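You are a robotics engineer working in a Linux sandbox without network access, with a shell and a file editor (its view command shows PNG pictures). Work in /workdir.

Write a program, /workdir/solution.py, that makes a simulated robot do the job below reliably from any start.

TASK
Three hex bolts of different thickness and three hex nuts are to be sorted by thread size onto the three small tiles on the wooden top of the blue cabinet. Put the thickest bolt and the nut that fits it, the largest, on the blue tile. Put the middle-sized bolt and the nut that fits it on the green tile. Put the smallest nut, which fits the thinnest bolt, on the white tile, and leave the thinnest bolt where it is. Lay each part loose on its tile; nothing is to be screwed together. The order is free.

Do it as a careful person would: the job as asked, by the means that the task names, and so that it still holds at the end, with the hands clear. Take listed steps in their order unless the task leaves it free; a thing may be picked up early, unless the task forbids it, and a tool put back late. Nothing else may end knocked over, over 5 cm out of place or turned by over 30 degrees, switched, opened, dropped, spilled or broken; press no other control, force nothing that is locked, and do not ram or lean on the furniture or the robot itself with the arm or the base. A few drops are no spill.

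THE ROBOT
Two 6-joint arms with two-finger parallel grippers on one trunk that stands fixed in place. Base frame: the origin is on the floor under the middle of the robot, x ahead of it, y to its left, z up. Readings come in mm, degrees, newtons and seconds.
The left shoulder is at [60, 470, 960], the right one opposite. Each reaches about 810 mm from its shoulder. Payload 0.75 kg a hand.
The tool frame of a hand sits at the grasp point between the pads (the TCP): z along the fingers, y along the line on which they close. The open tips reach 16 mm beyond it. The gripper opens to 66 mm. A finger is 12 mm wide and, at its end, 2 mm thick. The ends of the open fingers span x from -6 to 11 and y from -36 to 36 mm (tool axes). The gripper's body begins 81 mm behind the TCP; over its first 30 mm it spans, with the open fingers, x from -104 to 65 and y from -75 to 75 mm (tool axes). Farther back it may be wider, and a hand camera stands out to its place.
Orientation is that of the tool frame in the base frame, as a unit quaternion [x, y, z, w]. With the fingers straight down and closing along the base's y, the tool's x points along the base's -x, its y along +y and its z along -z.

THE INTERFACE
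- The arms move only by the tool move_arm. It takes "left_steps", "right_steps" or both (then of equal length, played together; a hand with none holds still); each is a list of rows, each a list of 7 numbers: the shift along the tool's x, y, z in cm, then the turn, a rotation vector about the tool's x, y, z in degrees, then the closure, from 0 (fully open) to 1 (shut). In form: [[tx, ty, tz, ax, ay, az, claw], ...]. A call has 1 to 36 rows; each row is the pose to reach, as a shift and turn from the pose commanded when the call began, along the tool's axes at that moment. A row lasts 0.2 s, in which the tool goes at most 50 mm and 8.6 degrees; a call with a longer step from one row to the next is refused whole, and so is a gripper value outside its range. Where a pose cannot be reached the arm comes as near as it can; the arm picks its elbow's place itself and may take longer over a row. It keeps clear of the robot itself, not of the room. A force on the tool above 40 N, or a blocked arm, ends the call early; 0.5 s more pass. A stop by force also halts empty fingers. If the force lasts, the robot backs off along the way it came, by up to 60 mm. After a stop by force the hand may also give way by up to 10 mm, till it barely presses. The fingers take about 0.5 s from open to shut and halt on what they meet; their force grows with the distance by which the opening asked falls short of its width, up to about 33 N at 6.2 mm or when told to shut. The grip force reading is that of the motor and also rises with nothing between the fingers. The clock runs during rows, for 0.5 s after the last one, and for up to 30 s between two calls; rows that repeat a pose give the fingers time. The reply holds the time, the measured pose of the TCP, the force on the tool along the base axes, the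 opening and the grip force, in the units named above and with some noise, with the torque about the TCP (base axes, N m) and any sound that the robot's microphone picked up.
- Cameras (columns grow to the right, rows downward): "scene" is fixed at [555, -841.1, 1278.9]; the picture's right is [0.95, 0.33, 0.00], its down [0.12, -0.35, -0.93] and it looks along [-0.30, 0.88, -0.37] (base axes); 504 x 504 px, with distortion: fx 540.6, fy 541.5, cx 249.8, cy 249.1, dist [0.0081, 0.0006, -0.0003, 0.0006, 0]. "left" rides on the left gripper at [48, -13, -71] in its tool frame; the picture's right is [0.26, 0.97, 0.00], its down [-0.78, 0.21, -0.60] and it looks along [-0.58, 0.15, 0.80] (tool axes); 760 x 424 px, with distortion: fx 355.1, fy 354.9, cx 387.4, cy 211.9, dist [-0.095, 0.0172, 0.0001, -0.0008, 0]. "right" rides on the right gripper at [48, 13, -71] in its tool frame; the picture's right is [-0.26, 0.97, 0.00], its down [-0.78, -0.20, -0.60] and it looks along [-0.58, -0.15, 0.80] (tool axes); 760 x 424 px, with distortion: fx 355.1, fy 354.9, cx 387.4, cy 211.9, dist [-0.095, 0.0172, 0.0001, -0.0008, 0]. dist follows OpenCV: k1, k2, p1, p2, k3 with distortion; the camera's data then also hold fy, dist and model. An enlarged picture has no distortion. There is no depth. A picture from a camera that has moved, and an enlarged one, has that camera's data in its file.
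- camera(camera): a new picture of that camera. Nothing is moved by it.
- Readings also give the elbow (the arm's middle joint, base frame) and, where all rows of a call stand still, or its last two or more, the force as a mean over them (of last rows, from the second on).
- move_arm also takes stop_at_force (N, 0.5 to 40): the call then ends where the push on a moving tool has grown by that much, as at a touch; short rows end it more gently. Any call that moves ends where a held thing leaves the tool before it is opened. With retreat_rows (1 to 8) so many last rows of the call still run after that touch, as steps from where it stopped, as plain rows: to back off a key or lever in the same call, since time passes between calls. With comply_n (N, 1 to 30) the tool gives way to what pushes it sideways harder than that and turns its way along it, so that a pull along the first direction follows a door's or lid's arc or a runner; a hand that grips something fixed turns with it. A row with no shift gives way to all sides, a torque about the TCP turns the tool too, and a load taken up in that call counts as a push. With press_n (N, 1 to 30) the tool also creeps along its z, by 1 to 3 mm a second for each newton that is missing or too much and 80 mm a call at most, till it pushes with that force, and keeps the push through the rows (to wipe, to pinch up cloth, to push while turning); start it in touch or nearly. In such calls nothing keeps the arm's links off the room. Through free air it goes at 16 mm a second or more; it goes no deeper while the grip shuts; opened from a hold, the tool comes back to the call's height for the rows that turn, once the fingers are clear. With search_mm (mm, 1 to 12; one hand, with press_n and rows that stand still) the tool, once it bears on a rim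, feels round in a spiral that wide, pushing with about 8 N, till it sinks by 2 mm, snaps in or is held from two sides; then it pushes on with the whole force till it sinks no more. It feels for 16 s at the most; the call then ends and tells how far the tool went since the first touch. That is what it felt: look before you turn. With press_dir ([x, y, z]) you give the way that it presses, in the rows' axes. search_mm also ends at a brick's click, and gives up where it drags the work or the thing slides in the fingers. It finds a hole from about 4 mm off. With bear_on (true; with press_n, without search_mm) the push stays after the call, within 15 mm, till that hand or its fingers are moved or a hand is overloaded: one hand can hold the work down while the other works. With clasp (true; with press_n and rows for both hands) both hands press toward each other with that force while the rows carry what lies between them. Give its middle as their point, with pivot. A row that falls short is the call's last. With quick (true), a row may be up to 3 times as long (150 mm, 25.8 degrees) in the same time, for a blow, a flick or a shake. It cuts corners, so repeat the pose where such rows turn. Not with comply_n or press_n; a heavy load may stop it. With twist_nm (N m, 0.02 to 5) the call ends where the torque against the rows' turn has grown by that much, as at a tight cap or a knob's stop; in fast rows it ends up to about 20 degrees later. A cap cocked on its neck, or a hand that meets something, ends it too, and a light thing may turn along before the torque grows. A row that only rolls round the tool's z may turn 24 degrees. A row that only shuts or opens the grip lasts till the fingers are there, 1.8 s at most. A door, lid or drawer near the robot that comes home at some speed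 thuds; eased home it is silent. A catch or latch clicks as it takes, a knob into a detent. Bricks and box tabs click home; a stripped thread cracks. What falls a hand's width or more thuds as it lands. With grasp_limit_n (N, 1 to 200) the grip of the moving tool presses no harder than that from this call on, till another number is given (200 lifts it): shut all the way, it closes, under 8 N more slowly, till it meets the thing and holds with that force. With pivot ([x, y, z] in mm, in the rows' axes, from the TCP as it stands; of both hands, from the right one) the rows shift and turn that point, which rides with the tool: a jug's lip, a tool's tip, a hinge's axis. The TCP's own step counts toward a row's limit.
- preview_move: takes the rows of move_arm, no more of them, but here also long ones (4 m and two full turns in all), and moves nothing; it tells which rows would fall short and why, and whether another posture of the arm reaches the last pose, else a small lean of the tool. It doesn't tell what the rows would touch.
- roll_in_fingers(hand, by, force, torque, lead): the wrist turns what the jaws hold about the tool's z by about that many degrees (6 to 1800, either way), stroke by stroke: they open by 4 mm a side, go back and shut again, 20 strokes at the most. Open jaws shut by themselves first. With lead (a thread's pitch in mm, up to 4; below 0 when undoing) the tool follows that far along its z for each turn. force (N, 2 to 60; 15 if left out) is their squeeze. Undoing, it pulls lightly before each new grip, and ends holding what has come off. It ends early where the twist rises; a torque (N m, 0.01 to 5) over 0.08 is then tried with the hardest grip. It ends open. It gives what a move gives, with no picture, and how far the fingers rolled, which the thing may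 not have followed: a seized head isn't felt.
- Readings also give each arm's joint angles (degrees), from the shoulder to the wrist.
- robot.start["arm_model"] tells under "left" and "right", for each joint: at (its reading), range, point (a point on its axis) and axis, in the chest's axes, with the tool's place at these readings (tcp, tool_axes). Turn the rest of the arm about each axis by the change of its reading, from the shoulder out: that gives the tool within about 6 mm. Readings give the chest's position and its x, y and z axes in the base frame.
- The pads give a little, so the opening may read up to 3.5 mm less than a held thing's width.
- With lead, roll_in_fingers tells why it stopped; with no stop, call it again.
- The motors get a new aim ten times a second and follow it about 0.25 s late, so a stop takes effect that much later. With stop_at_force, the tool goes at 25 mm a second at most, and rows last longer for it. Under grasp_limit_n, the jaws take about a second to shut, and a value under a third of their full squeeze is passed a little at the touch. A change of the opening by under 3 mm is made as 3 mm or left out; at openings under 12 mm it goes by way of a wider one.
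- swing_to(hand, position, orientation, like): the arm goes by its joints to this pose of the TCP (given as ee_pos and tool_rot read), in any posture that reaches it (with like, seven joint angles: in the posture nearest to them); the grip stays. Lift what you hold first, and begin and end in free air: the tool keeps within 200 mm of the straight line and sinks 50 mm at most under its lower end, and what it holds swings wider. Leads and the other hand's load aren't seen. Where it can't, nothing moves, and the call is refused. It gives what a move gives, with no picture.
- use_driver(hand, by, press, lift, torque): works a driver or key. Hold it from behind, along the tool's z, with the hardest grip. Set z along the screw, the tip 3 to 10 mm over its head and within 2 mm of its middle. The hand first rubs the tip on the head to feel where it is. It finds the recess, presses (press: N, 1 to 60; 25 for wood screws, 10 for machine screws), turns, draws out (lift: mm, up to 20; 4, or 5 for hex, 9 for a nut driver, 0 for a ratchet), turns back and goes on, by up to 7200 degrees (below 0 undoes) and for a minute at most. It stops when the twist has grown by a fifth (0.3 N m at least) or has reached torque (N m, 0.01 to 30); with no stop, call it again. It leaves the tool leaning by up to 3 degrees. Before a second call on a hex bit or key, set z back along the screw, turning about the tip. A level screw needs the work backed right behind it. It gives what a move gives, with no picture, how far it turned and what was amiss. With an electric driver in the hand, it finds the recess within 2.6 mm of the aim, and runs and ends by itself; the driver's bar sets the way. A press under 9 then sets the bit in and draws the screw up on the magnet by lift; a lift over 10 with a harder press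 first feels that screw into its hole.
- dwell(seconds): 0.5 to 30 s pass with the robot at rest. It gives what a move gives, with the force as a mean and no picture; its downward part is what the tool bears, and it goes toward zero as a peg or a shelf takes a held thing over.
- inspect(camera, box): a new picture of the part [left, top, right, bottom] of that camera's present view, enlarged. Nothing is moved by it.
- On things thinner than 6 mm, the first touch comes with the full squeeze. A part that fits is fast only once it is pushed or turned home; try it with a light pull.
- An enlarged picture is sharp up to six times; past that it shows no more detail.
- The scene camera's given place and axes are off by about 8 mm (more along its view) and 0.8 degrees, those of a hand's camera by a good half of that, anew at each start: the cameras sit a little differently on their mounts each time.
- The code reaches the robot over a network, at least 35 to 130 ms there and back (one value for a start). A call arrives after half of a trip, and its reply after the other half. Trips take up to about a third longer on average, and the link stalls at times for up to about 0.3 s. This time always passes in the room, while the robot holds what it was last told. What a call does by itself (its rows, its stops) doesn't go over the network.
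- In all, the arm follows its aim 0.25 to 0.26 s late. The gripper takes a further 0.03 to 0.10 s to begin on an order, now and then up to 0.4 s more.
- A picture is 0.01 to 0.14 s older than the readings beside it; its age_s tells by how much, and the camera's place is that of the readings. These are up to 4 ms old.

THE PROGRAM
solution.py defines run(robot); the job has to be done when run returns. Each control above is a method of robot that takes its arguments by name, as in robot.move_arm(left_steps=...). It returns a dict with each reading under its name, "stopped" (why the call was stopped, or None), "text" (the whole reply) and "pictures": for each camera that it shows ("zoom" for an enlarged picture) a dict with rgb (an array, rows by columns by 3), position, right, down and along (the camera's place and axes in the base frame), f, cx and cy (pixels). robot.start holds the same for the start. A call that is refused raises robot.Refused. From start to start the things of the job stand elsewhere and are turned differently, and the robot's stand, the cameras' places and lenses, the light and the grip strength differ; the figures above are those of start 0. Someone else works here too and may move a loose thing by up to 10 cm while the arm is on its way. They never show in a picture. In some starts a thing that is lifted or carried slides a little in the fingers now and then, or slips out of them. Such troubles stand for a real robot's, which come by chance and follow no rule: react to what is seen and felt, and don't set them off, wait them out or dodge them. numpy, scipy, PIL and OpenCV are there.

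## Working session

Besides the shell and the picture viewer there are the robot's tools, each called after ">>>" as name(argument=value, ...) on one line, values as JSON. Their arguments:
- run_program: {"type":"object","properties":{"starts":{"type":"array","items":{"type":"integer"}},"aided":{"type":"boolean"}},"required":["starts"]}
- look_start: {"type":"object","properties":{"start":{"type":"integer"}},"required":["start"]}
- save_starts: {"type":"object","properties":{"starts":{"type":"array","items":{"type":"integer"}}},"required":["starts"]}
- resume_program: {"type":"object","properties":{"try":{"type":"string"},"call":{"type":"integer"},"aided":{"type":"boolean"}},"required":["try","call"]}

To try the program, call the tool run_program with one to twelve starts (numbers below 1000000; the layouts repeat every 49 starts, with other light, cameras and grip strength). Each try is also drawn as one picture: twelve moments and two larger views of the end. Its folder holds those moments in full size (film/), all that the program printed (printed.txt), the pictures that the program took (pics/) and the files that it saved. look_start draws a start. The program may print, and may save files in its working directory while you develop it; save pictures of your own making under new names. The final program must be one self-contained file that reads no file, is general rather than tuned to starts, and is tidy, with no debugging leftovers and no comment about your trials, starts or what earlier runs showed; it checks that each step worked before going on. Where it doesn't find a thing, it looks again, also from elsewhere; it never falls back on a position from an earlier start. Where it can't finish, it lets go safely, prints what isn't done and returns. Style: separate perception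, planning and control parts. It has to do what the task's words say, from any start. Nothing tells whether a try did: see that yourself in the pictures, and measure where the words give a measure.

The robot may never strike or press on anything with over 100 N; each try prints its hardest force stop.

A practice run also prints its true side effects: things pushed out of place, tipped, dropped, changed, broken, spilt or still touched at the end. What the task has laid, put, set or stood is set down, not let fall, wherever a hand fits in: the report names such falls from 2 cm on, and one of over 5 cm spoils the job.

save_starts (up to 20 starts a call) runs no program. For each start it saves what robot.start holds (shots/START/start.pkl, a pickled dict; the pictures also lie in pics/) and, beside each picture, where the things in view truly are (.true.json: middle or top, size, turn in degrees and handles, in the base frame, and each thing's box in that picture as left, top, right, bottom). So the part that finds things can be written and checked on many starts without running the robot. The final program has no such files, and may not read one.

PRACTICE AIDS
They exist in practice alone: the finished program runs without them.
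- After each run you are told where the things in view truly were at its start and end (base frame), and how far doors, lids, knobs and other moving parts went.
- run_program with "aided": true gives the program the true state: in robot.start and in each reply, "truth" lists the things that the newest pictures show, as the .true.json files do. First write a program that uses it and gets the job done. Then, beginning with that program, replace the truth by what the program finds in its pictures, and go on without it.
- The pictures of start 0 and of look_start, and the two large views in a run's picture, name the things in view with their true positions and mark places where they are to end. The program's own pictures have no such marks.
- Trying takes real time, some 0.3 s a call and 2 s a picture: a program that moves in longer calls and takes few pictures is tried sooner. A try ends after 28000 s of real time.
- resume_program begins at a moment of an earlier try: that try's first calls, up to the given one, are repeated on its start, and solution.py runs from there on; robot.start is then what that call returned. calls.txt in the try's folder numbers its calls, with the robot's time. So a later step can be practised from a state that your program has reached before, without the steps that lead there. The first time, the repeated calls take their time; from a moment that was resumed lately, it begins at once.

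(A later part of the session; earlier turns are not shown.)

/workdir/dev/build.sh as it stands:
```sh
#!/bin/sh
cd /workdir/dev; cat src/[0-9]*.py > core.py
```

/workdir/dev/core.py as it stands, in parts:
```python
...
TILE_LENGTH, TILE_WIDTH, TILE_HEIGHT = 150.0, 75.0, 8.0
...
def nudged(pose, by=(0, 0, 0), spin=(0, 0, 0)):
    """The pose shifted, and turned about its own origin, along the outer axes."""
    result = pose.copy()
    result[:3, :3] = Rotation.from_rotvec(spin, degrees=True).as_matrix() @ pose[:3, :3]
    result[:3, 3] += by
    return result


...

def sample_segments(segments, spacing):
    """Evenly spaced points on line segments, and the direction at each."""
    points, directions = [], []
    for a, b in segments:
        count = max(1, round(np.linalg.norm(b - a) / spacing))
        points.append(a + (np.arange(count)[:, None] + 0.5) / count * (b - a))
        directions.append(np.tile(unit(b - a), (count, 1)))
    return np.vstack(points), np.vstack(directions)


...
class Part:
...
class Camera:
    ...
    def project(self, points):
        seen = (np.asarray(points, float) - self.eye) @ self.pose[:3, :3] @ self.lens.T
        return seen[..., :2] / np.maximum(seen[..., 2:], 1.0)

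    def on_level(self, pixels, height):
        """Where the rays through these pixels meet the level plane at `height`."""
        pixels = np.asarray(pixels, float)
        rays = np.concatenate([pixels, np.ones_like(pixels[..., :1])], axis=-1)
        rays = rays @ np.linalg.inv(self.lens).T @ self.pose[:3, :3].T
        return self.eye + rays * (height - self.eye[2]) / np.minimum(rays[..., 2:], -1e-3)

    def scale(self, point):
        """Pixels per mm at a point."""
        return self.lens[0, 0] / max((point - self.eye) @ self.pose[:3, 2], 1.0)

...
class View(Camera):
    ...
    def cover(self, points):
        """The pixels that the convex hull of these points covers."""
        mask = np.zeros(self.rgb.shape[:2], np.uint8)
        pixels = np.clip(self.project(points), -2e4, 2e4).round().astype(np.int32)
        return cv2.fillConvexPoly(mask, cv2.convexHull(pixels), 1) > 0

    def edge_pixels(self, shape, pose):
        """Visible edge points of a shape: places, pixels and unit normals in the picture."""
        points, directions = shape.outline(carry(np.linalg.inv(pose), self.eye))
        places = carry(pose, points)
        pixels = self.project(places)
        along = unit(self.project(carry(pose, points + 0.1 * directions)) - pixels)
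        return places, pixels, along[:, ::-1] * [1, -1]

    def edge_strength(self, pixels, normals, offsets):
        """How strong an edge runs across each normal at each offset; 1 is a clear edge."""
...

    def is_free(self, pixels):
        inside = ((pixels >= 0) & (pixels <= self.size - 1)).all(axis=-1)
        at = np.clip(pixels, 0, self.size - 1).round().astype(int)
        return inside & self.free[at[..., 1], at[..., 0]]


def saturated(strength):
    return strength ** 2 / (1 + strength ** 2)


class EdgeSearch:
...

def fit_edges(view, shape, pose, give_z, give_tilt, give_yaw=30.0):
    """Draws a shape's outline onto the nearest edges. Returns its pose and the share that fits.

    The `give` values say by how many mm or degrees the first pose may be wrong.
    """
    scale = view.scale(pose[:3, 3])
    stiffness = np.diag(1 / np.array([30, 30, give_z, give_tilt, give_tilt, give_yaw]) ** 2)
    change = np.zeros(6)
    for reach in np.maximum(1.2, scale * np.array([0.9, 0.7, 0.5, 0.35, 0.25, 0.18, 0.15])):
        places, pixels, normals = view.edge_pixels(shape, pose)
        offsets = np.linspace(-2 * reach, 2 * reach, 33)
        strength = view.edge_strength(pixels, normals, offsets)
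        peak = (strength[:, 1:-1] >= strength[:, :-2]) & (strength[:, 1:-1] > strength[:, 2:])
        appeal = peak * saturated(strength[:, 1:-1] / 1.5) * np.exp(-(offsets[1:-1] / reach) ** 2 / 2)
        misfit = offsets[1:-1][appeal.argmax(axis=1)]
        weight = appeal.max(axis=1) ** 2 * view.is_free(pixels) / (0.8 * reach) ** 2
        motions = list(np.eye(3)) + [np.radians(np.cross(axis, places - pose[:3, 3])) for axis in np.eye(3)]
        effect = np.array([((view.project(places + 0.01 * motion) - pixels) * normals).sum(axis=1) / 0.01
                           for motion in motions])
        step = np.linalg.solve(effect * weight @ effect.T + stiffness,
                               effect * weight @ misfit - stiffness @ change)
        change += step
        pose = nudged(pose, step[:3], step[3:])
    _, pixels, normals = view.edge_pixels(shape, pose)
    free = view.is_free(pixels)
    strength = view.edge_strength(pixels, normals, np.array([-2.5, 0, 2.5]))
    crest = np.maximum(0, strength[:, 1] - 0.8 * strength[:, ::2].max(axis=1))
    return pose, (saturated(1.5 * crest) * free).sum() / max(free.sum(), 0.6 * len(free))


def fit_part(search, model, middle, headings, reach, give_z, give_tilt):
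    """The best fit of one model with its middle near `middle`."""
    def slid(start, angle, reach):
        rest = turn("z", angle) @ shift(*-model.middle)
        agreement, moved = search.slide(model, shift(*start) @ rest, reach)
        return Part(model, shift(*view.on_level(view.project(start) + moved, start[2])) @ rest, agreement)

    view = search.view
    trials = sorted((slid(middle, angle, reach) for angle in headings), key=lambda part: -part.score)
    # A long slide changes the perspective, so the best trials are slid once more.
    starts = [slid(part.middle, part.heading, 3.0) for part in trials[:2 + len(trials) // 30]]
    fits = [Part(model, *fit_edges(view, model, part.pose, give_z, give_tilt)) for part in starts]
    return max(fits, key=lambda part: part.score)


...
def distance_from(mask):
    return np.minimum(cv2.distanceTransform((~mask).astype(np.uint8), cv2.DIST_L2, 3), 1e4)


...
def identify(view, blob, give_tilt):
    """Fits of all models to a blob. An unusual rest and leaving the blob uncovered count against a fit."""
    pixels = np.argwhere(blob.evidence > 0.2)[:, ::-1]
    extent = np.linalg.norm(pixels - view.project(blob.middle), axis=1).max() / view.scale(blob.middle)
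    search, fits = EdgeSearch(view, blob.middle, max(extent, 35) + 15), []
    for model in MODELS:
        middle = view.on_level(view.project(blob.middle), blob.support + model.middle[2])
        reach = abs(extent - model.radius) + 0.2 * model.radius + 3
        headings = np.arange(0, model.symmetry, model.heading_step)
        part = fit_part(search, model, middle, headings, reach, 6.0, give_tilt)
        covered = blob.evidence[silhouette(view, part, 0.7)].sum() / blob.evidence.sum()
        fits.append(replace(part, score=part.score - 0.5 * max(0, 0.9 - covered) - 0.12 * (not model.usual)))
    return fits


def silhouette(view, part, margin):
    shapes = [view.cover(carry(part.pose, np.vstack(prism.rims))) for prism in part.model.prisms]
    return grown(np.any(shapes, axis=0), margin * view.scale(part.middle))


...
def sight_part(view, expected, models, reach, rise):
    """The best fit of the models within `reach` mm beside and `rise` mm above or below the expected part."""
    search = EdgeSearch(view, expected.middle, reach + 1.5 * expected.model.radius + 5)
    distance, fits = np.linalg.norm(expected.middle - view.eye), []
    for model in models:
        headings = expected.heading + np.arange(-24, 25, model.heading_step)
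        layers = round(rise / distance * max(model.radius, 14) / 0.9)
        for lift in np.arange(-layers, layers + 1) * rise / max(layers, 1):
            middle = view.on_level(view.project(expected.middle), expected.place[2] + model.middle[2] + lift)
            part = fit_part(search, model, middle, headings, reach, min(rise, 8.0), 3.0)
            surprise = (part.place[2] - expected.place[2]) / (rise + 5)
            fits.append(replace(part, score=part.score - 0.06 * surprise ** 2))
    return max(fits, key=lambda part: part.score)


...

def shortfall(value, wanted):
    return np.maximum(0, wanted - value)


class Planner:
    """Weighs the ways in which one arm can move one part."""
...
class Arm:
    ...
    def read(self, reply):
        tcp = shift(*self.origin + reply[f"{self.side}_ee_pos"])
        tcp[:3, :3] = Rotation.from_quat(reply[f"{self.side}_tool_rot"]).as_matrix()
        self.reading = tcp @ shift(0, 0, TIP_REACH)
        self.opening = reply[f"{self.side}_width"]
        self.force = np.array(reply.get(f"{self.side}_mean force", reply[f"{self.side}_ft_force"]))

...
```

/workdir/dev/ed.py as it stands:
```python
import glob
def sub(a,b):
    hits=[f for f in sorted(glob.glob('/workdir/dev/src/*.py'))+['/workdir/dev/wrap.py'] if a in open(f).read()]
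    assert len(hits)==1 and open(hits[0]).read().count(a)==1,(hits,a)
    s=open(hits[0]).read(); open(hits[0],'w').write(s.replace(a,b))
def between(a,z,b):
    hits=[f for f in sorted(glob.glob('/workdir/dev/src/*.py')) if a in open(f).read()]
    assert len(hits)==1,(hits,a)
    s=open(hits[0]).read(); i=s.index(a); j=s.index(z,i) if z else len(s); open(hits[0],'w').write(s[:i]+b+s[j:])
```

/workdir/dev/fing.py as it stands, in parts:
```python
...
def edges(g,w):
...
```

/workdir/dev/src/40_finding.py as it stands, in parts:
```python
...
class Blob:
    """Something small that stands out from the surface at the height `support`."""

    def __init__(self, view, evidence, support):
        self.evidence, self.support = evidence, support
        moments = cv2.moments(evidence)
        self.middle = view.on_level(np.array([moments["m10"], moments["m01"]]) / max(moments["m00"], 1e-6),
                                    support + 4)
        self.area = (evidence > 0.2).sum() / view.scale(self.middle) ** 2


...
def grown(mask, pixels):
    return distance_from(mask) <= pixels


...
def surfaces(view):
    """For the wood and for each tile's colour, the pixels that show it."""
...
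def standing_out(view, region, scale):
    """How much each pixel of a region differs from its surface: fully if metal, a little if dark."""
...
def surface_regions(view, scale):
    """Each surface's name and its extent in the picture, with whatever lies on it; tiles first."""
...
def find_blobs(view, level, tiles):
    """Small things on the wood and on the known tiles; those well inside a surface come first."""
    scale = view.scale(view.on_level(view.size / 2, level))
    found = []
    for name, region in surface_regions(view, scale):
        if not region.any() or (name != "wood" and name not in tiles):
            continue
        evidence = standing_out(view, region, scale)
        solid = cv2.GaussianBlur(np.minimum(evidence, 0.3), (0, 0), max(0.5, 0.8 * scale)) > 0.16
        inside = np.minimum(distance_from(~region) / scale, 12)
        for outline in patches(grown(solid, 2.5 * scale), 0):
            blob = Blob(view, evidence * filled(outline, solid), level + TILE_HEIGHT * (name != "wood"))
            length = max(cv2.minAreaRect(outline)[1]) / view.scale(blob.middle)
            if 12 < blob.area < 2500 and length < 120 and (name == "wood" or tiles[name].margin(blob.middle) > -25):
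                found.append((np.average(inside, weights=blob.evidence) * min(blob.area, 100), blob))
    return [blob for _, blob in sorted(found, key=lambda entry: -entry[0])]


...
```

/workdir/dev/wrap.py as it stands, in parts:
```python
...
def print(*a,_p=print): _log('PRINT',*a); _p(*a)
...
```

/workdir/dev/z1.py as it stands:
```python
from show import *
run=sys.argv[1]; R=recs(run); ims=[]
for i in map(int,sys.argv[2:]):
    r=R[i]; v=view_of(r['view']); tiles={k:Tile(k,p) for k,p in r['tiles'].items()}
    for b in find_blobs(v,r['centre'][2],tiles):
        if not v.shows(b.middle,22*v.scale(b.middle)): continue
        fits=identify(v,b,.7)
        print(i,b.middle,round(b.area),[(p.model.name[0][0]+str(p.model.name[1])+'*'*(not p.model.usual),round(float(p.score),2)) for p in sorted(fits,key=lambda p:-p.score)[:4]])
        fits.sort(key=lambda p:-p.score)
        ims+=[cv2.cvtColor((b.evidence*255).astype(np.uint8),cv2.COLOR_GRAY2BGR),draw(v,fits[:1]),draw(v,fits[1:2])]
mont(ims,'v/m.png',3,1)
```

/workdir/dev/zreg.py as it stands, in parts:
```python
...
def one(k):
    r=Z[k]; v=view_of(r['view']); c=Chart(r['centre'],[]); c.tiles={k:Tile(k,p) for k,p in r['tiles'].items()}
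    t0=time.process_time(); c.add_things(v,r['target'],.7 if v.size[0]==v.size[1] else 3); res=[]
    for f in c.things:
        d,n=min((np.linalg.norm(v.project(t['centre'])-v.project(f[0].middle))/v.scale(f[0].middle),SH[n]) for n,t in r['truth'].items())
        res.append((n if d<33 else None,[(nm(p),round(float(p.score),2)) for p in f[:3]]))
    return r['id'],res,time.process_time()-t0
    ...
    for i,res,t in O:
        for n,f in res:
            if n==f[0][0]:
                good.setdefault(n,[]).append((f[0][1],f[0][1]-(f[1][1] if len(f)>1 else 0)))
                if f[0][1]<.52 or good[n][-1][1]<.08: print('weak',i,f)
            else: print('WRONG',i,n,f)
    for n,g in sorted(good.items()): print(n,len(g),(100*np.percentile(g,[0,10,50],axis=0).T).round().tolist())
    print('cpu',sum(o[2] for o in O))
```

View /workdir/dev/v/m.png

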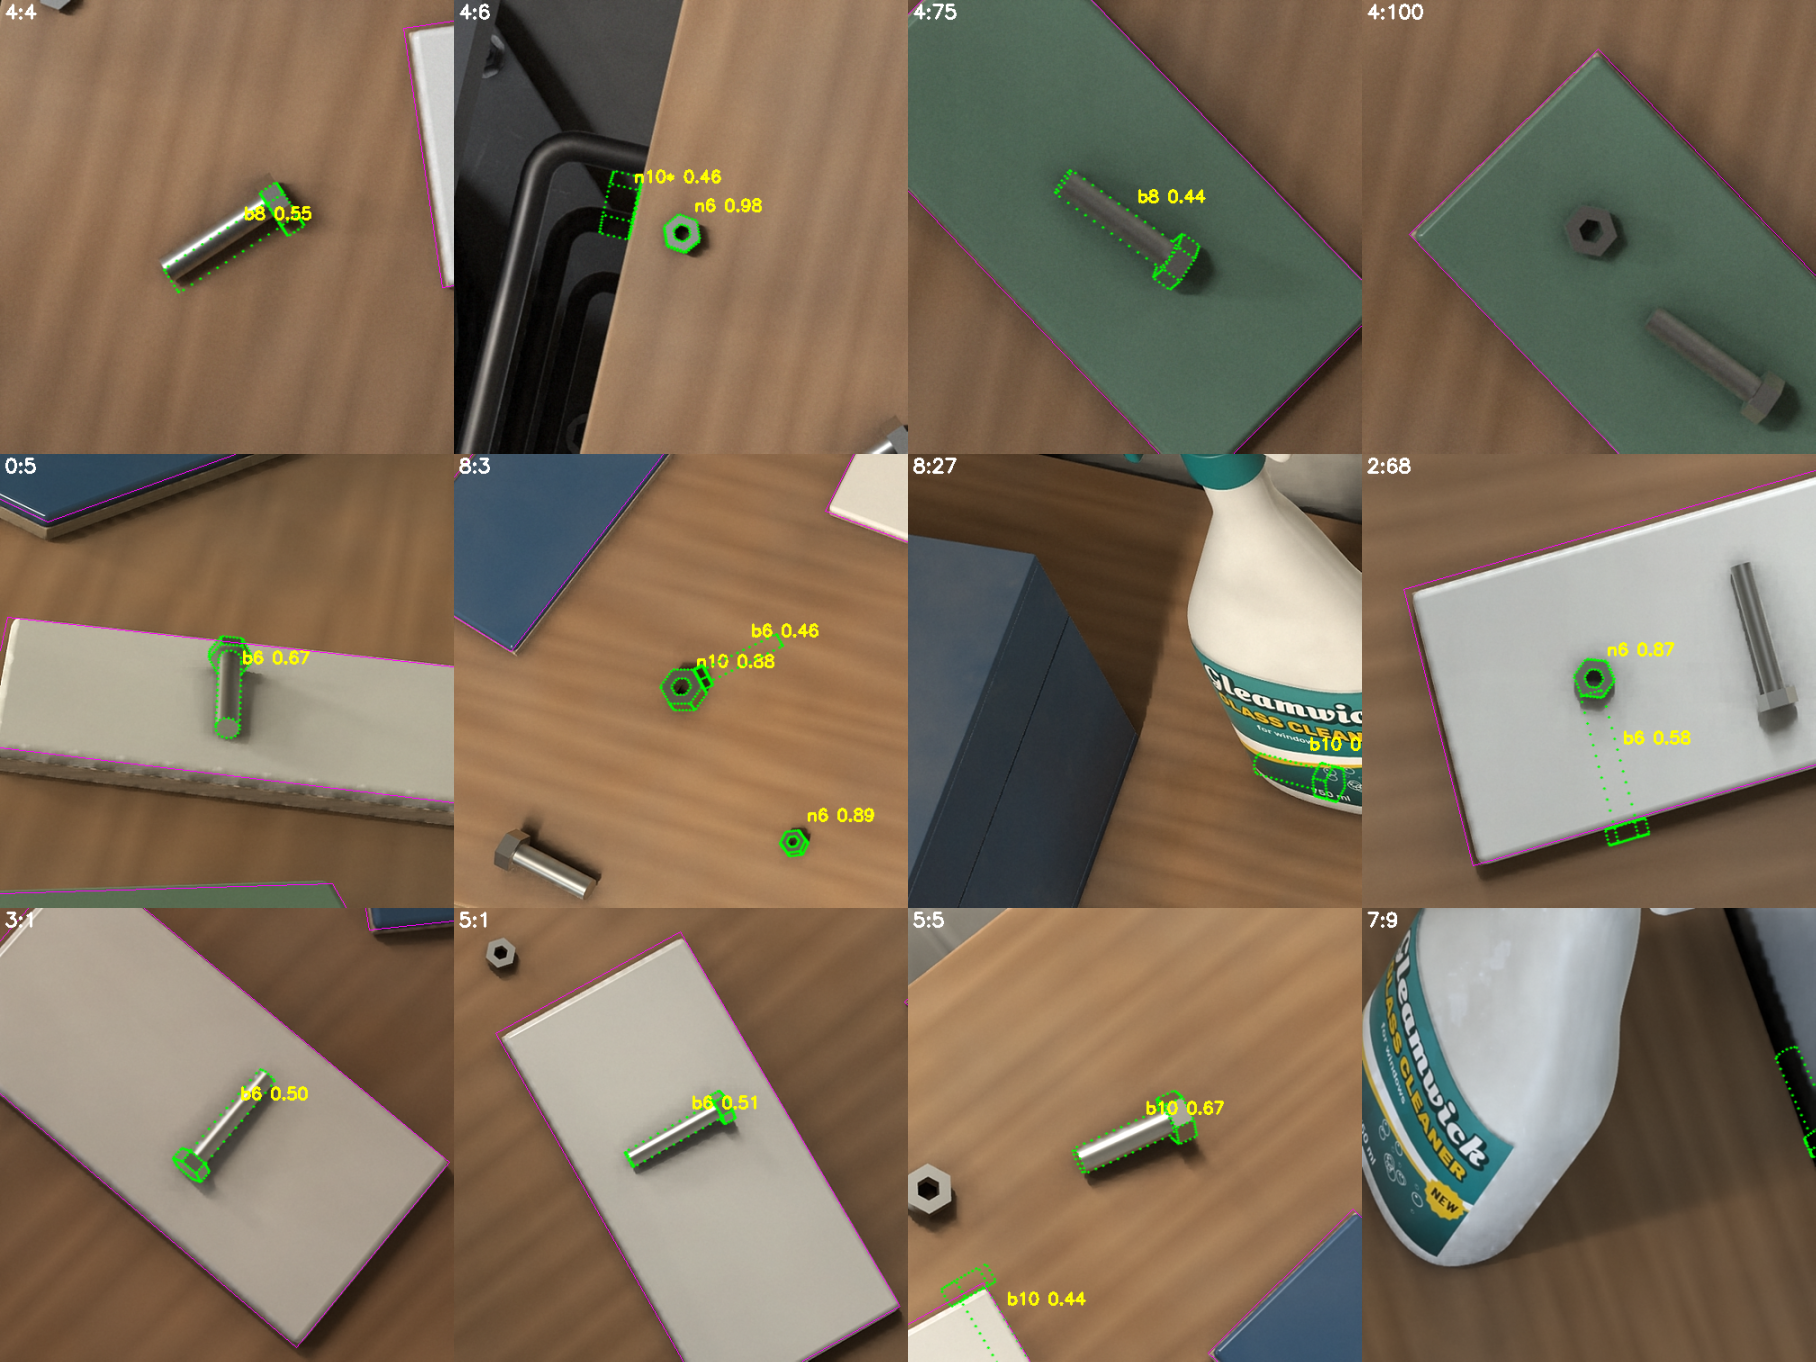

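```bash
cd /workdir/dev; cp -r src src_007; cat > /tmp/e.py <<'E'
from ed import *
sub('''    def is_free(self, pixels):''','''    def crests(self, pixels, normals, offsets):
        """How clearly, from 0 to 1, an edge runs across each normal at just that offset."""
        here, *beside = (self.edge_strength(pixels, normals, offsets + step) for step in (0, -2.5, 2.5))
        return saturated(1.5 * np.maximum(0, here - 0.8 * np.maximum(*beside)))

    def is_free(self, pixels):''')
sub('''def fit_edges(view, shape, pose, give_z, give_tilt, give_yaw=30.0):''','''def fit_edges(view, shape, pose, give_z, give_tilt, give_yaw=30.0, catch=0.9):''')
sub('''    The `give` values say by how many mm or degrees the first pose may be wrong.
''','''    The `give` values say by how many mm or degrees the first pose may be wrong;
    edges within about `catch` mm pull at first.
''')
sub('''scale * np.array([0.9, 0.7, 0.5, 0.35, 0.25, 0.18, 0.15])''','''scale * np.geomspace(catch, 0.15, 7)''')
between('''    strength = view.edge_strength(pixels, normals, np.array([-2.5, 0, 2.5]))''','''def fit_part''','''    return pose, view.crests(pixels, normals, np.zeros(1))[free].sum() / max(free.sum(), 0.6 * len(free))


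def snapped(view, shape, pose):
    """The pose moved by a few mm, to where most of the outline lies exactly on edges."""
    _, pixels, normals = view.edge_pixels(shape, pose)
    step, place = 0.15 * view.scale(pose[:3, 3]), pose[:3, 3]
    crests = view.crests(pixels, normals, step * np.arange(-29, 30))
    shifts = np.mgrid[-20:21, -20:21].reshape(2, -1)
    agreement = np.take_along_axis(crests, (normals @ shifts).round().astype(int) + 29, axis=1).sum(axis=0)
    moved = view.on_level(view.project(place) + step * shifts[:, agreement.argmax()], place[2])
    return nudged(pose, moved - place)


''')
sub('''    """The best fit of one model with its middle near `middle`."""''','''    """A few fits of one model with its middle near `middle`."""''')
between('''    starts = [slid(part.middle, part.heading, 3.0) for part''',None,'''    starts = [slid(part.middle, part.heading, 3.0).pose for part in trials[:2 + len(trials) // 30]]
    fits = [Part(model, *fit_edges(view, model, pose, give_z, give_tilt)) for pose in starts]
    # Where parallel edges lie close together, a fit may have settled between them.
    return fits + [Part(model, *fit_edges(view, model, snapped(view, model, pose), give_z, give_tilt, catch=0.35))
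                   for pose in starts]


''')
sub('''        part = fit_part(search, model, middle, headings, reach, 6.0, give_tilt)
        covered = blob.evidence[silhouette(view, part, 0.7)].sum() / blob.evidence.sum()
        fits.append(replace(part, score=part.score - 0.5 * max(0, 0.9 - covered) - 0.12 * (not model.usual)))
    return fits
''','''        trials = fit_part(search, model, middle, headings, reach, 6.0, give_tilt)
        fits.append(best_of(replace(part, score=part.score - doubt(view, part, blob)) for part in trials))
    return fits


def doubt(view, part, blob):
    """A true fit covers its blob, covers no bare surface, has surface around it, and rests as usual."""
    body = silhouette(view, part, 0)
    beside = distance_from(body) / view.scale(part.middle)
    covered = blob.evidence[beside < 0.7].sum() / blob.evidence.sum()
    bare = share(blob.bare, body)
    surrounded = share(blob.surface, (beside > 2) & (beside < 8) & view.free)
    part.dbg=(covered,bare,surrounded); DBG[id(part.pose)]=part.dbg
    return 0.5 * max(0, 0.9 - covered) + 0.12 * (not part.model.usual)
DBG={}


def share(mask, among):
    return (mask & among).sum() / max(among.sum(), 1)


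def best_of(parts):
    return max(parts, key=lambda part: part.score)
''')
sub('''    """Fits of all models to a blob. An unusual rest and leaving the blob uncovered count against a fit."""''','''    """The best fit of each model to a blob."""''')
sub('''            part = fit_part(search, model, middle, headings, reach, min(rise, 8.0), 3.0)
            surprise = (part.place[2] - expected.place[2]) / (rise + 5)
            fits.append(replace(part, score=part.score - 0.06 * surprise ** 2))
    return max(fits, key=lambda part: part.score)
''','''            for part in fit_part(search, model, middle, headings, reach, min(rise, 8.0), 3.0):
                surprise = (part.place[2] - expected.place[2]) / (rise + 5)
                fits.append(replace(part, score=part.score - 0.06 * surprise ** 2))
    return best_of(fits)
''')
E
PYTHONPATH=. python3 /tmp/e.py; grep -n "Blob(" src/*.py
```

```text
src/40_finding.py:197:            blob = Blob(view, evidence * filled(outline, solid), level + TILE_HEIGHT * (name != "wood"))
src/45_survey.py:175:            blob = Blob(view, whole.evidence * ~taken, whole.support)
```

```bash
cd /workdir/dev; cat > /tmp/e.py <<'E'
from ed import *
sub('''    """Something small that stands out from the surface at the height `support`."""

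    def __init__(self, view, evidence, support):
        self.evidence, self.support = evidence, support
''','''    """Something small that stands out from a surface at the height `support`.

    `evidence` weighs its pixels; `bare` marks all pixels of the view that show plain wood or tile.
    """

    def __init__(self, view, evidence, support, bare):
        self.evidence, self.support, self.bare = evidence, support, bare
''')
between('''    found = []
    for name, region in surface_regions(view, scale):''','''        solid = cv2''','''    layers = [(name, region, standing_out(view, region, scale)) for name, region in surface_regions(view, scale)
              if region.any() and (name == "wood" or name in tiles)]
    masks, found = surfaces(view), []
    bare = np.any([masks["wood"]] + [masks[colour] & grown(view.cover(tile.corners), 25 * scale)
                                     for colour, tile in tiles.items()], axis=0)
    for _, _, evidence in layers:
        bare &= evidence < 0.1
    for name, region, evidence in layers:
''')
sub('''level + TILE_HEIGHT * (name != "wood"))''','''level + TILE_HEIGHT * (name != "wood"), bare)''')
sub('''whole.evidence * ~taken, whole.support)''','''whole.evidence * ~taken, whole.support, whole.bare)''')
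sub("share(blob.surface,","share(blob.bare,")
E
PYTHONPATH=. python3 /tmp/e.py
python3 - <<'E'
import re
s=open('src/40_finding.py').read()
s=s.replace("    part.dbg=(covered,bare,surrounded); DBG[id(part.pose)]=part.dbg\n","    DBG[round(part.score-0.5 * max(0, 0.9 - covered) - 0.12 * (not part.model.usual),5)]=(covered,bare,surrounded)\n")
open('src/40_finding.py','w').write(s)
s=open('zreg.py').read()
s=s.replace("for p in f[:3]]))","for p in f[:3]],np.round(100*np.array(globals().get('DBG',{}).get(round(f[0].score,5),(0,0,0)))).tolist()))").replace("for n,f in res:","for n,f,dbg in res:").replace("if len(f)>1 else 0)))","if len(f)>1 else 0),*np.divide(dbg,100)))").replace("print('weak',i,f)","print('weak',i,f,dbg)").replace("i,n,f)","i,n,f,dbg)").replace("[0,10,50]","[0,10,50,100]").replace(".round().tolist())\n    print('cpu'",".round().astype(int).tolist())\n    print('cpu'")
open('zreg.py','w').write(s)
E
./build.sh; time python3 zreg.py z1.pkl
```

```text
WRONG 005_start4:6 n6 [('n6*', 0.45), ('n10*', 0.45), ('n8*', 0.43)] [87.0, 7.0, 43.0]
weak 005_start4:75 [('b8', 0.44), ('b6', 0.35), ('b10', 0.23)] [91.0, 26.0, 93.0]
weak 005_start4:100 [('b8', 0.47), ('b6', 0.3), ('b10', 0.23)] [92.0, 18.0, 93.0]
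WRONG 006_start0:5 b6 [('b8', 0.43), ('b10', 0.38), ('n10', 0.33)] [88.0, 73.0, 94.0]
weak 006_start8:2 [('b8', 0.67), ('b6', 0.6), ('b10', 0.38)] [93.0, 17.0, 96.0]
WRONG 006_start8:2 n8 [('b6', 0.43), ('b10', 0.37), ('b8', 0.32)] [98.0, 56.0, 97.0]
WRONG 006_start8:3 None [('n6', 0.89), ('n8', 0.45), ('b6*', 0.39)] [92.0, 10.0, 99.0]
WRONG 006_start8:3 n10 [('b6', 0.46), ('b8', 0.35), ('b10', 0.3)] [74.0, 82.0, 87.0]
WRONG 006_start8:27 None [('b10', 0.44), ('n10', 0.22), ('b10*', 0.2)] [80.0, 3.0, 36.0]
WRONG 007_start1:4 n6 [('b8', 0.52), ('b6', 0.44), ('b10', 0.34)] [74.0, 11.0, 46.0]
WRONG 007_start1:8 n6 [('b8', 0.51), ('b6', 0.43), ('b10', 0.35)] [75.0, 12.0, 45.0]
WRONG 007_start1:16 None [('b6', 0.44), ('b8', 0.35), ('b10', 0.35)] [100.0, 9.0, 46.0]
WRONG 007_start1:54 None [('b6', 0.45), ('b10', 0.36), ('b8', 0.35)] [100.0, 9.0, 45.0]
WRONG 007_start2:68 n6 [('b6', 0.58), ('b10', 0.4), ('b8', 0.37)] [87.0, 87.0, 90.0]
weak 007_start3:1 [('b6', 0.5), ('n10*', 0.41), ('b8', 0.39)] [59.0, 40.0, 89.0]
weak 007_start5:1 [('b6', 0.54), ('b8', 0.47), ('n10*', 0.47)] [63.0, 32.0, 91.0]
WRONG 007_start5:5 None [('b10', 0.49), ('b6', 0.4), ('b8', 0.39)] [100.0, 96.0, 100.0]
weak 007_start5:51 [('b8', 0.59), ('b6', 0.56), ('b10', 0.32)] [85.0, 16.0, 84.0]
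WRONG 007_start7:9 None [('b8', 0.43), ('b10', 0.36), ('b6', 0.34)] [84.0, 1.0, 72.0]
WRONG 007_start7:14 None [('b8', 0.43), ('b10', 0.36), ('n10*', 0.34)] [91.0, 18.0, 10.0]
b10 27 [[59, 70, 77, 91], [15, 25, 35, 62], [79, 80, 87, 98], [1, 6, 14, 52], [65, 73, 84, 99]]
b6 17 [[50, 56, 65, 80], [7, 11, 25, 40], [54, 61, 66, 87], [14, 28, 45, 65], [89, 90, 97, 99]]
b8 30 [[44, 59, 69, 85], [3, 12, 24, 54], [72, 81, 88, 98], [9, 13, 18, 50], [83, 85, 92, 100]]
n10 27 [[68, 73, 82, 96], [32, 35, 44, 54], [87, 88, 90, 95], [0, 1, 10, 48], [84, 86, 90, 98]]
n6 22 [[55, 71, 82, 98], [19, 26, 38, 56], [74, 77, 90, 95], [1, 1, 9, 47], [89, 96, 98, 100]]
n8 24 [[59, 71, 83, 98], [31, 34, 43, 61], [85, 87, 91, 95], [1, 2, 10, 38], [90, 92, 94, 100]]
cpu 610.9452801289998
real	5m21.985s
user	10m10.665s
sys	0m4.600s
```

```bash
cd /workdir/dev; cat > /tmp/e.py <<'E'
from ed import *
between('''    bare = share(blob.bare, body)''','''def share''','''    surrounded = share(blob.bare, (beside > 2) & (beside < 8) & view.free)
    return (0.5 * shortfall(covered, 0.9) + 0.7 * shortfall(share(~blob.bare, body), 0.42)
            + 0.6 * shortfall(surrounded, 0.72) + 0.12 * (not part.model.usual))


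''')
sub('''def shortfall(value, wanted):
    return np.maximum(0, wanted - value)


''','')
sub('''def sample_segments''','''def shortfall(value, wanted):
    return np.maximum(0, wanted - value)


def sample_segments''')
E
PYTHONPATH=. python3 /tmp/e.py; ./build.sh; python3 z1.py 007_start5 51 1; cp v/m.png v/m2.png;  python3 z1.py 006_start8 2; cd ..; for r in runs/00[5-7]*; do grep -h "PLAN\|grip 0" $r/trace.txt | awk '/PLAN/{n=$4} /grip 0/{printf "%s:%s ",n,$6}'; echo; done
```

```text
51 [ 500.9 -224.0  913.3] 204 [('n8', 0.82), ('b8*', 0.42), ('n10', 0.31), ('n6', 0.27)]
51 [ 514.9 -169.2  913.3] 507 [('b8', 0.59), ('b6', 0.56), ('b10', 0.32), ('n10*', 0.11)]
51 [ 543.8 -226.7  905.3] 184 [('n8', 0.39), ('n6', -0.01), ('b8*', -0.03), ('b6*', -0.04)]
1 [418.4 -16.7 913.3] 284 [('b6', 0.54), ('b8', 0.47), ('n10*', 0.47), ('n8*', 0.45)]
2 [ 310.7   33.7  911.9] 185 [('n8', 0.83), ('b8*', 0.42), ('n10', 0.4), ('n6', 0.38)]
2 [ 351.7   87.7  911.9] 414 [('b8', 0.67), ('b6', 0.6), ('b10', 0.38), ('n6*', 0.28)]
b10:8.8 n10:17.5 b8:6.6 n8:13.6 n6:10.1 n10:17.5 n10:17.5 n10:17.5 n10:17.5 n10:17.5 n10:17.5 
b10:8.6 n10:17.4 b8:6.7 n8:13.6 n6:9.8 
b10:8.5 n10:17.4 b8:6.7 n8:13.7 n6:10.0 
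b10:8.6 n10:17.6 b8:6.6 n8:13.7 n6:10.1 n8:13.7 n8:13.7 n8:13.7 n8:13.7 
n10:17.4 b8:6.6 n8:13.8 b10:8.7 n6*:0.0 n6:9.9 
b10:8.7 n10:17.4 b8:6.7 n8:13.7 n6:10.1 
b10:8.8 n10:17.4 b8:6.6 n8:13.6 n6:9.9 n10:17.4 
b10:8.8 n10:17.4 b8:6.8 n8:13.8 n6:10.1 
b10:8.6 n10:17.3 b8:6.7 n8:13.7 n6:9.9 
b10:8.7 n10:17.3 b8:6.8 n8:13.7 n6:10.0 
b10:7.6 n10:17.4 b8:6.8 n8:13.6 n6:10.0 b10:8.6 
```

View /workdir/dev/v/m2.png

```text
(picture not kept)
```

```bash
cd /workdir; grep "CHART\|PLAN\|PRINT\|tile \|touch\|full\|grip" runs/007_start2/trace.txt | cut -c1-230; grep "TRUTH size ten hex nut" runs/007_start2/trace.txt
```

```text
 10   11.9 full 0 level 892 {'white': array([498.0, -66.0]), 'blue': array([491.0, 121.0]), 'green': array([ 418.0, -280.0])}
 16   11.9 CHART b6:0.71[500 -51 900] b8:0.60[ 377 -109  892] b10:0.78[354  97 892] n6:0.81[327 -84 892] n8:0.83[ 313 -155  892] n10:0.86[349  -1 892] missing []
 16   11.9 PLAN b10 left | pick [354.0  97.0 892.0] facing -2 lean 10 roll 0 open 30 cost 0.6 | drop [487.0 131.0 900.0] facing -53 lean 10 roll 0 open 24 cost 0.2 blue total 1.0
 28   39.3 touch [0.3 0.2 1.5] origin [ 5.7 -8.8  5.4] tilt [0.5 1.0]
 30   41.2 grip 0 w 8.8 tip [356.0  98.2 894.5] F [-2.3  3.1  7.7]
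 33   45.8 tile 11 blue (array([-1.4, -0.5,  0.0]), 0)
 39   53.2 touch [0.8 0.6 3.6] origin [ 6.3 -8.8  5.1] tilt [0.5 1.1]
 40   55.2 grip 24 w 23.8 tip [487.3 130.7 904.7] F [ 6.6 -4.4  1.8]
 44   62.5 full 12 level 892 {'white': array([498.0, -66.0]), 'blue': array([491.0, 121.0]), 'green': array([ 418.0, -280.0])}
 50   62.5 CHART b6:0.70[500 -51 900] b8:0.59[ 377 -109  892] b10:0.75[486 132 900] n6:0.81[327 -84 892] n8:0.83[ 313 -155  892] n10:0.87[349  -1 892] missing []
 50   62.5 PLAN n10 left | pick [349.0  -1.0 892.0] facing -37 lean 10 roll 0 open 36 cost 0.3 | drop [507.0  80.0 900.0] facing -71 lean 20 roll 0 open 30 cost 1.0 blue total 2.2
 64   91.5 touch [ 0.4 -0.7 -0.5] origin [ 5.4 -6.6  3.3] tilt [0.6 0.5]
 66   93.3 grip 0 w 17.4 tip [350.1  -2.5 892.8] F [ 2.8 -5.0  9.4]
 69   98.2 tile 23 blue (array([  9.7, -23.6,   0.0]), -2)
 71   99.9 tile 24 blue (array([-10.8,  28.0,   0.0]), 2)
 73  101.6 tile 25 blue (array([ 11.3, -29.4,   0.0]), 0)
 80  110.8 touch [ 1.9 -1.2  3.4] origin [ 4.7 -6.7  3.3] tilt [0.7 0.4]
 81  112.8 grip 30.0 w 30.4 tip [519.0  51.1 904.8] F [ 9.8 -8.1  3.0]
 85  121.0 full 26 level 892 {'white': array([498.0, -66.0]), 'blue': array([491.0, 121.0]), 'green': array([ 418.0, -280.0])}
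 91  121.0 CHART b6:0.70[500 -51 900] b8:0.60[ 377 -109  892] b10:0.75[486 132 900] n6:0.81[327 -84 892] n8:0.83[ 313 -155  892] n10:0.85[523  31 892] missing []
 91  121.0 PLAN b8 right | pick [ 377.0 -109.0  892.0] facing -18 lean 0 roll 0 open 28 cost 0.6 | drop [ 418.0 -280.0  900.0] facing 14 lean 0 roll 0 open 22 cost 0.1 green total 0.6
103  147.3 touch [0.4 0.3 1.0] origin [-2.0 -5.2  5.3] tilt [1.6 0.3]
105  149.2 grip 0 w 6.6 tip [ 376.6 -109.5  893.4] F [-5.5 -6.6  3.9]
108  154.0 tile 37 green (array([-2.6,  3.3,  0.0]), -4)
117  165.1 touch [1.1 0.9 1.2] origin [-1.3 -7.0  5.5] tilt [2.0 0.6]
118  166.7 grip 22 w 21.6 tip [ 416.5 -276.1  901.6] F [2.5 0.5 6.4]
122  172.8 full 38 level 892 {'white': array([498.0, -66.0]), 'blue': array([491.0, 121.0]), 'green': array([ 418.0, -279.0])}
128  172.8 CHART b6:0.71[500 -51 900] b8:0.74[ 416 -278  900] b10:0.75[486 132 900] n6:0.81[327 -84 892] n8:0.83[ 313 -155  892] n10:0.86[523  31 892] missing []
128  172.8 PLAN n8 right | pick [ 313.0 -155.0  892.0] facing 35 lean 0 roll 0 open 33 cost 0.0 | drop [ 462.0 -272.0  900.0] facing 12 lean 0 roll 0 open 27 cost 1.9 green total 2.0
140  197.8 touch [-0.4  0.1 -0.1] origin [  0.6 -11.2   4.0] tilt [2.4 0.9]
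142  199.7 grip 0 w 13.6 tip [ 312.7 -154.6  891.9] F [2.5 4.9 8.9]
145  204.7 tile 49 green (array([-2.7,  3.3,  0.0]), -2)
154  215.6 touch [ 0.9  0.3 -0.7] origin [  0.1 -10.2   3.7] tilt [2.2 0.7]
155  217.2 grip 26.8 w 26.4 tip [ 461.7 -271.4  900.0] F [2.0 0.1 9.2]
159  223.7 full 50 level 892 {'white': array([498.0, -66.0]), 'blue': array([491.0, 121.0]), 'green': array([ 418.0, -277.0])}
165  223.7 CHART b6:0.71[500 -51 900] b8:0.74[ 416 -277  900] b10:0.75[486 132 900] n6:0.81[327 -84 892] n8:0.84[ 460 -270  900] n10:0.86[523  31 892] missing []
165  223.7 PLAN n6 right | pick [327.0 -84.0 892.0] facing 75 lean 10 roll 0 open 30 cost 0.4 | drop [500.0 -99.0 900.0] facing 41 lean 20 roll 0 open 24 cost 0.0 white total 1.3
178  251.9 touch [ 0.7  0.4 -0.4] origin [ 0.8 -9.5  3.6] tilt [1.5 0.1]
180  253.8 grip 0 w 9.9 tip [328.1 -82.6 892.8] F [2.3 4.4 8.3]
183  258.5 tile 61 white (array([1.4, 3.1, 0.0]), -2)
192  269.4 touch [1.7 0.7 0.5] origin [ 0.7 -9.2  3.5] tilt [1.5 0.0]
193  271.0 grip 23.6 w 23.5 tip [503.7 -94.1 902.0] F [-8.5 -7.8  2.0]
197  278.2 full 62 level 892 {'white': array([498.0, -66.0]), 'blue': array([491.0, 121.0]), 'green': array([ 418.0, -277.0])}
203  278.2 CHART b6:0.69[500 -50 900] b8:0.74[ 416 -277  900] b10:0.76[486 132 900] n6:0.87[499 -97 900] n8:0.84[ 460 -270  900] n10:0.86[523  31 892] missing []
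203  278.2 PLAN n10 left | pick [523.0  31.0 892.0] facing -73 lean 30 roll 0 open 36 cost 4.9 | drop [507.0  80.0 900.0] facing -71 lean 20 roll 0 open 30 cost 1.2 blue total 7.0
214  304.8 touch [-0.3  0.4  0.1] origin [ 2.9 -9.0  3.1] tilt [ 0.9 -0.2]
216  306.7 grip 0 w 17.4 tip [524.7  29.2 894.9] F [14.4 -9.9  6.5]
219  310.0 tile 73 blue (array([-3.7,  4.9,  0.0]), 2)
227  319.8 touch [ 0.8 -0.0  1.6] origin [ 2.5 -8.9  2.9] tilt [ 0.9 -0.3]
228  321.8 grip 30.0 w 30.4 tip [506.3  83.6 903.5] F [ 6.4 -4.1  1.9]
232  329.8 full 74 level 892 {'white': array([498.0, -66.0]), 'blue': array([491.0, 121.0]), 'green': array([ 417.0, -277.0])}
238  329.8 CHART b6:0.70[500 -50 900] b8:0.74[ 416 -277  900] b10:0.76[486 132 900] n6:0.87[499 -97 900] n8:0.83[ 460 -270  900] n10:0.82[505  85 900] missing []
 67   95.2    TRUTH size ten hex nut [345.0, 5.0, 892.0] -> [345.0, 5.0, 928.0] 54.0
 68   98.2    TRUTH size ten hex nut [345.0, 5.0, 928.0] -> [504.0, 88.0, 927.0] 18.0
 70   99.9    TRUTH size ten hex nut [504.0, 88.0, 927.0] -> [512.0, 64.0, 930.0] 18.0
 72  101.6    TRUTH size ten hex nut [512.0, 64.0, 930.0] -> [502.0, 92.0, 931.0] 18.0
 74  103.3    TRUTH size ten hex nut [502.0, 92.0, 931.0] -> [514.0, 63.0, 931.0] 18.0
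 75  104.9    TRUTH size ten hex nut [514.0, 63.0, 931.0] -> [513.0, 63.0, 910.0] 18.0
 76  106.1    TRUTH size ten hex nut [513.0, 63.0, 910.0] -> [515.0, 61.0, 909.0] 18.0
 77  107.3    TRUTH size ten hex nut [515.0, 61.0, 909.0] -> [513.0, 62.0, 902.0] 18.0
 78  108.5    TRUTH size ten hex nut [513.0, 62.0, 902.0] -> [514.0, 62.0, 907.0] 18.0
 79  109.6    TRUTH size ten hex nut [514.0, 62.0, 907.0] -> [516.0, 61.0, 905.0] 18.0
 81  112.8    TRUTH size ten hex nut [516.0, 61.0, 904.0] -> [521.0, 40.0, 892.0] 17.0
217  308.3    TRUTH size ten hex nut [521.0, 40.0, 892.0] -> [520.0, 40.0, 930.0] 17.0
218  310.0    TRUTH size ten hex nut [520.0, 40.0, 930.0] -> [504.0, 88.0, 923.0] 19.0
220  311.6    TRUTH size ten hex nut [504.0, 88.0, 923.0] -> [500.0, 95.0, 908.0] 19.0
224  316.3    TRUTH size ten hex nut [501.0, 95.0, 904.0] -> [503.0, 93.0, 902.0] 19.0
```

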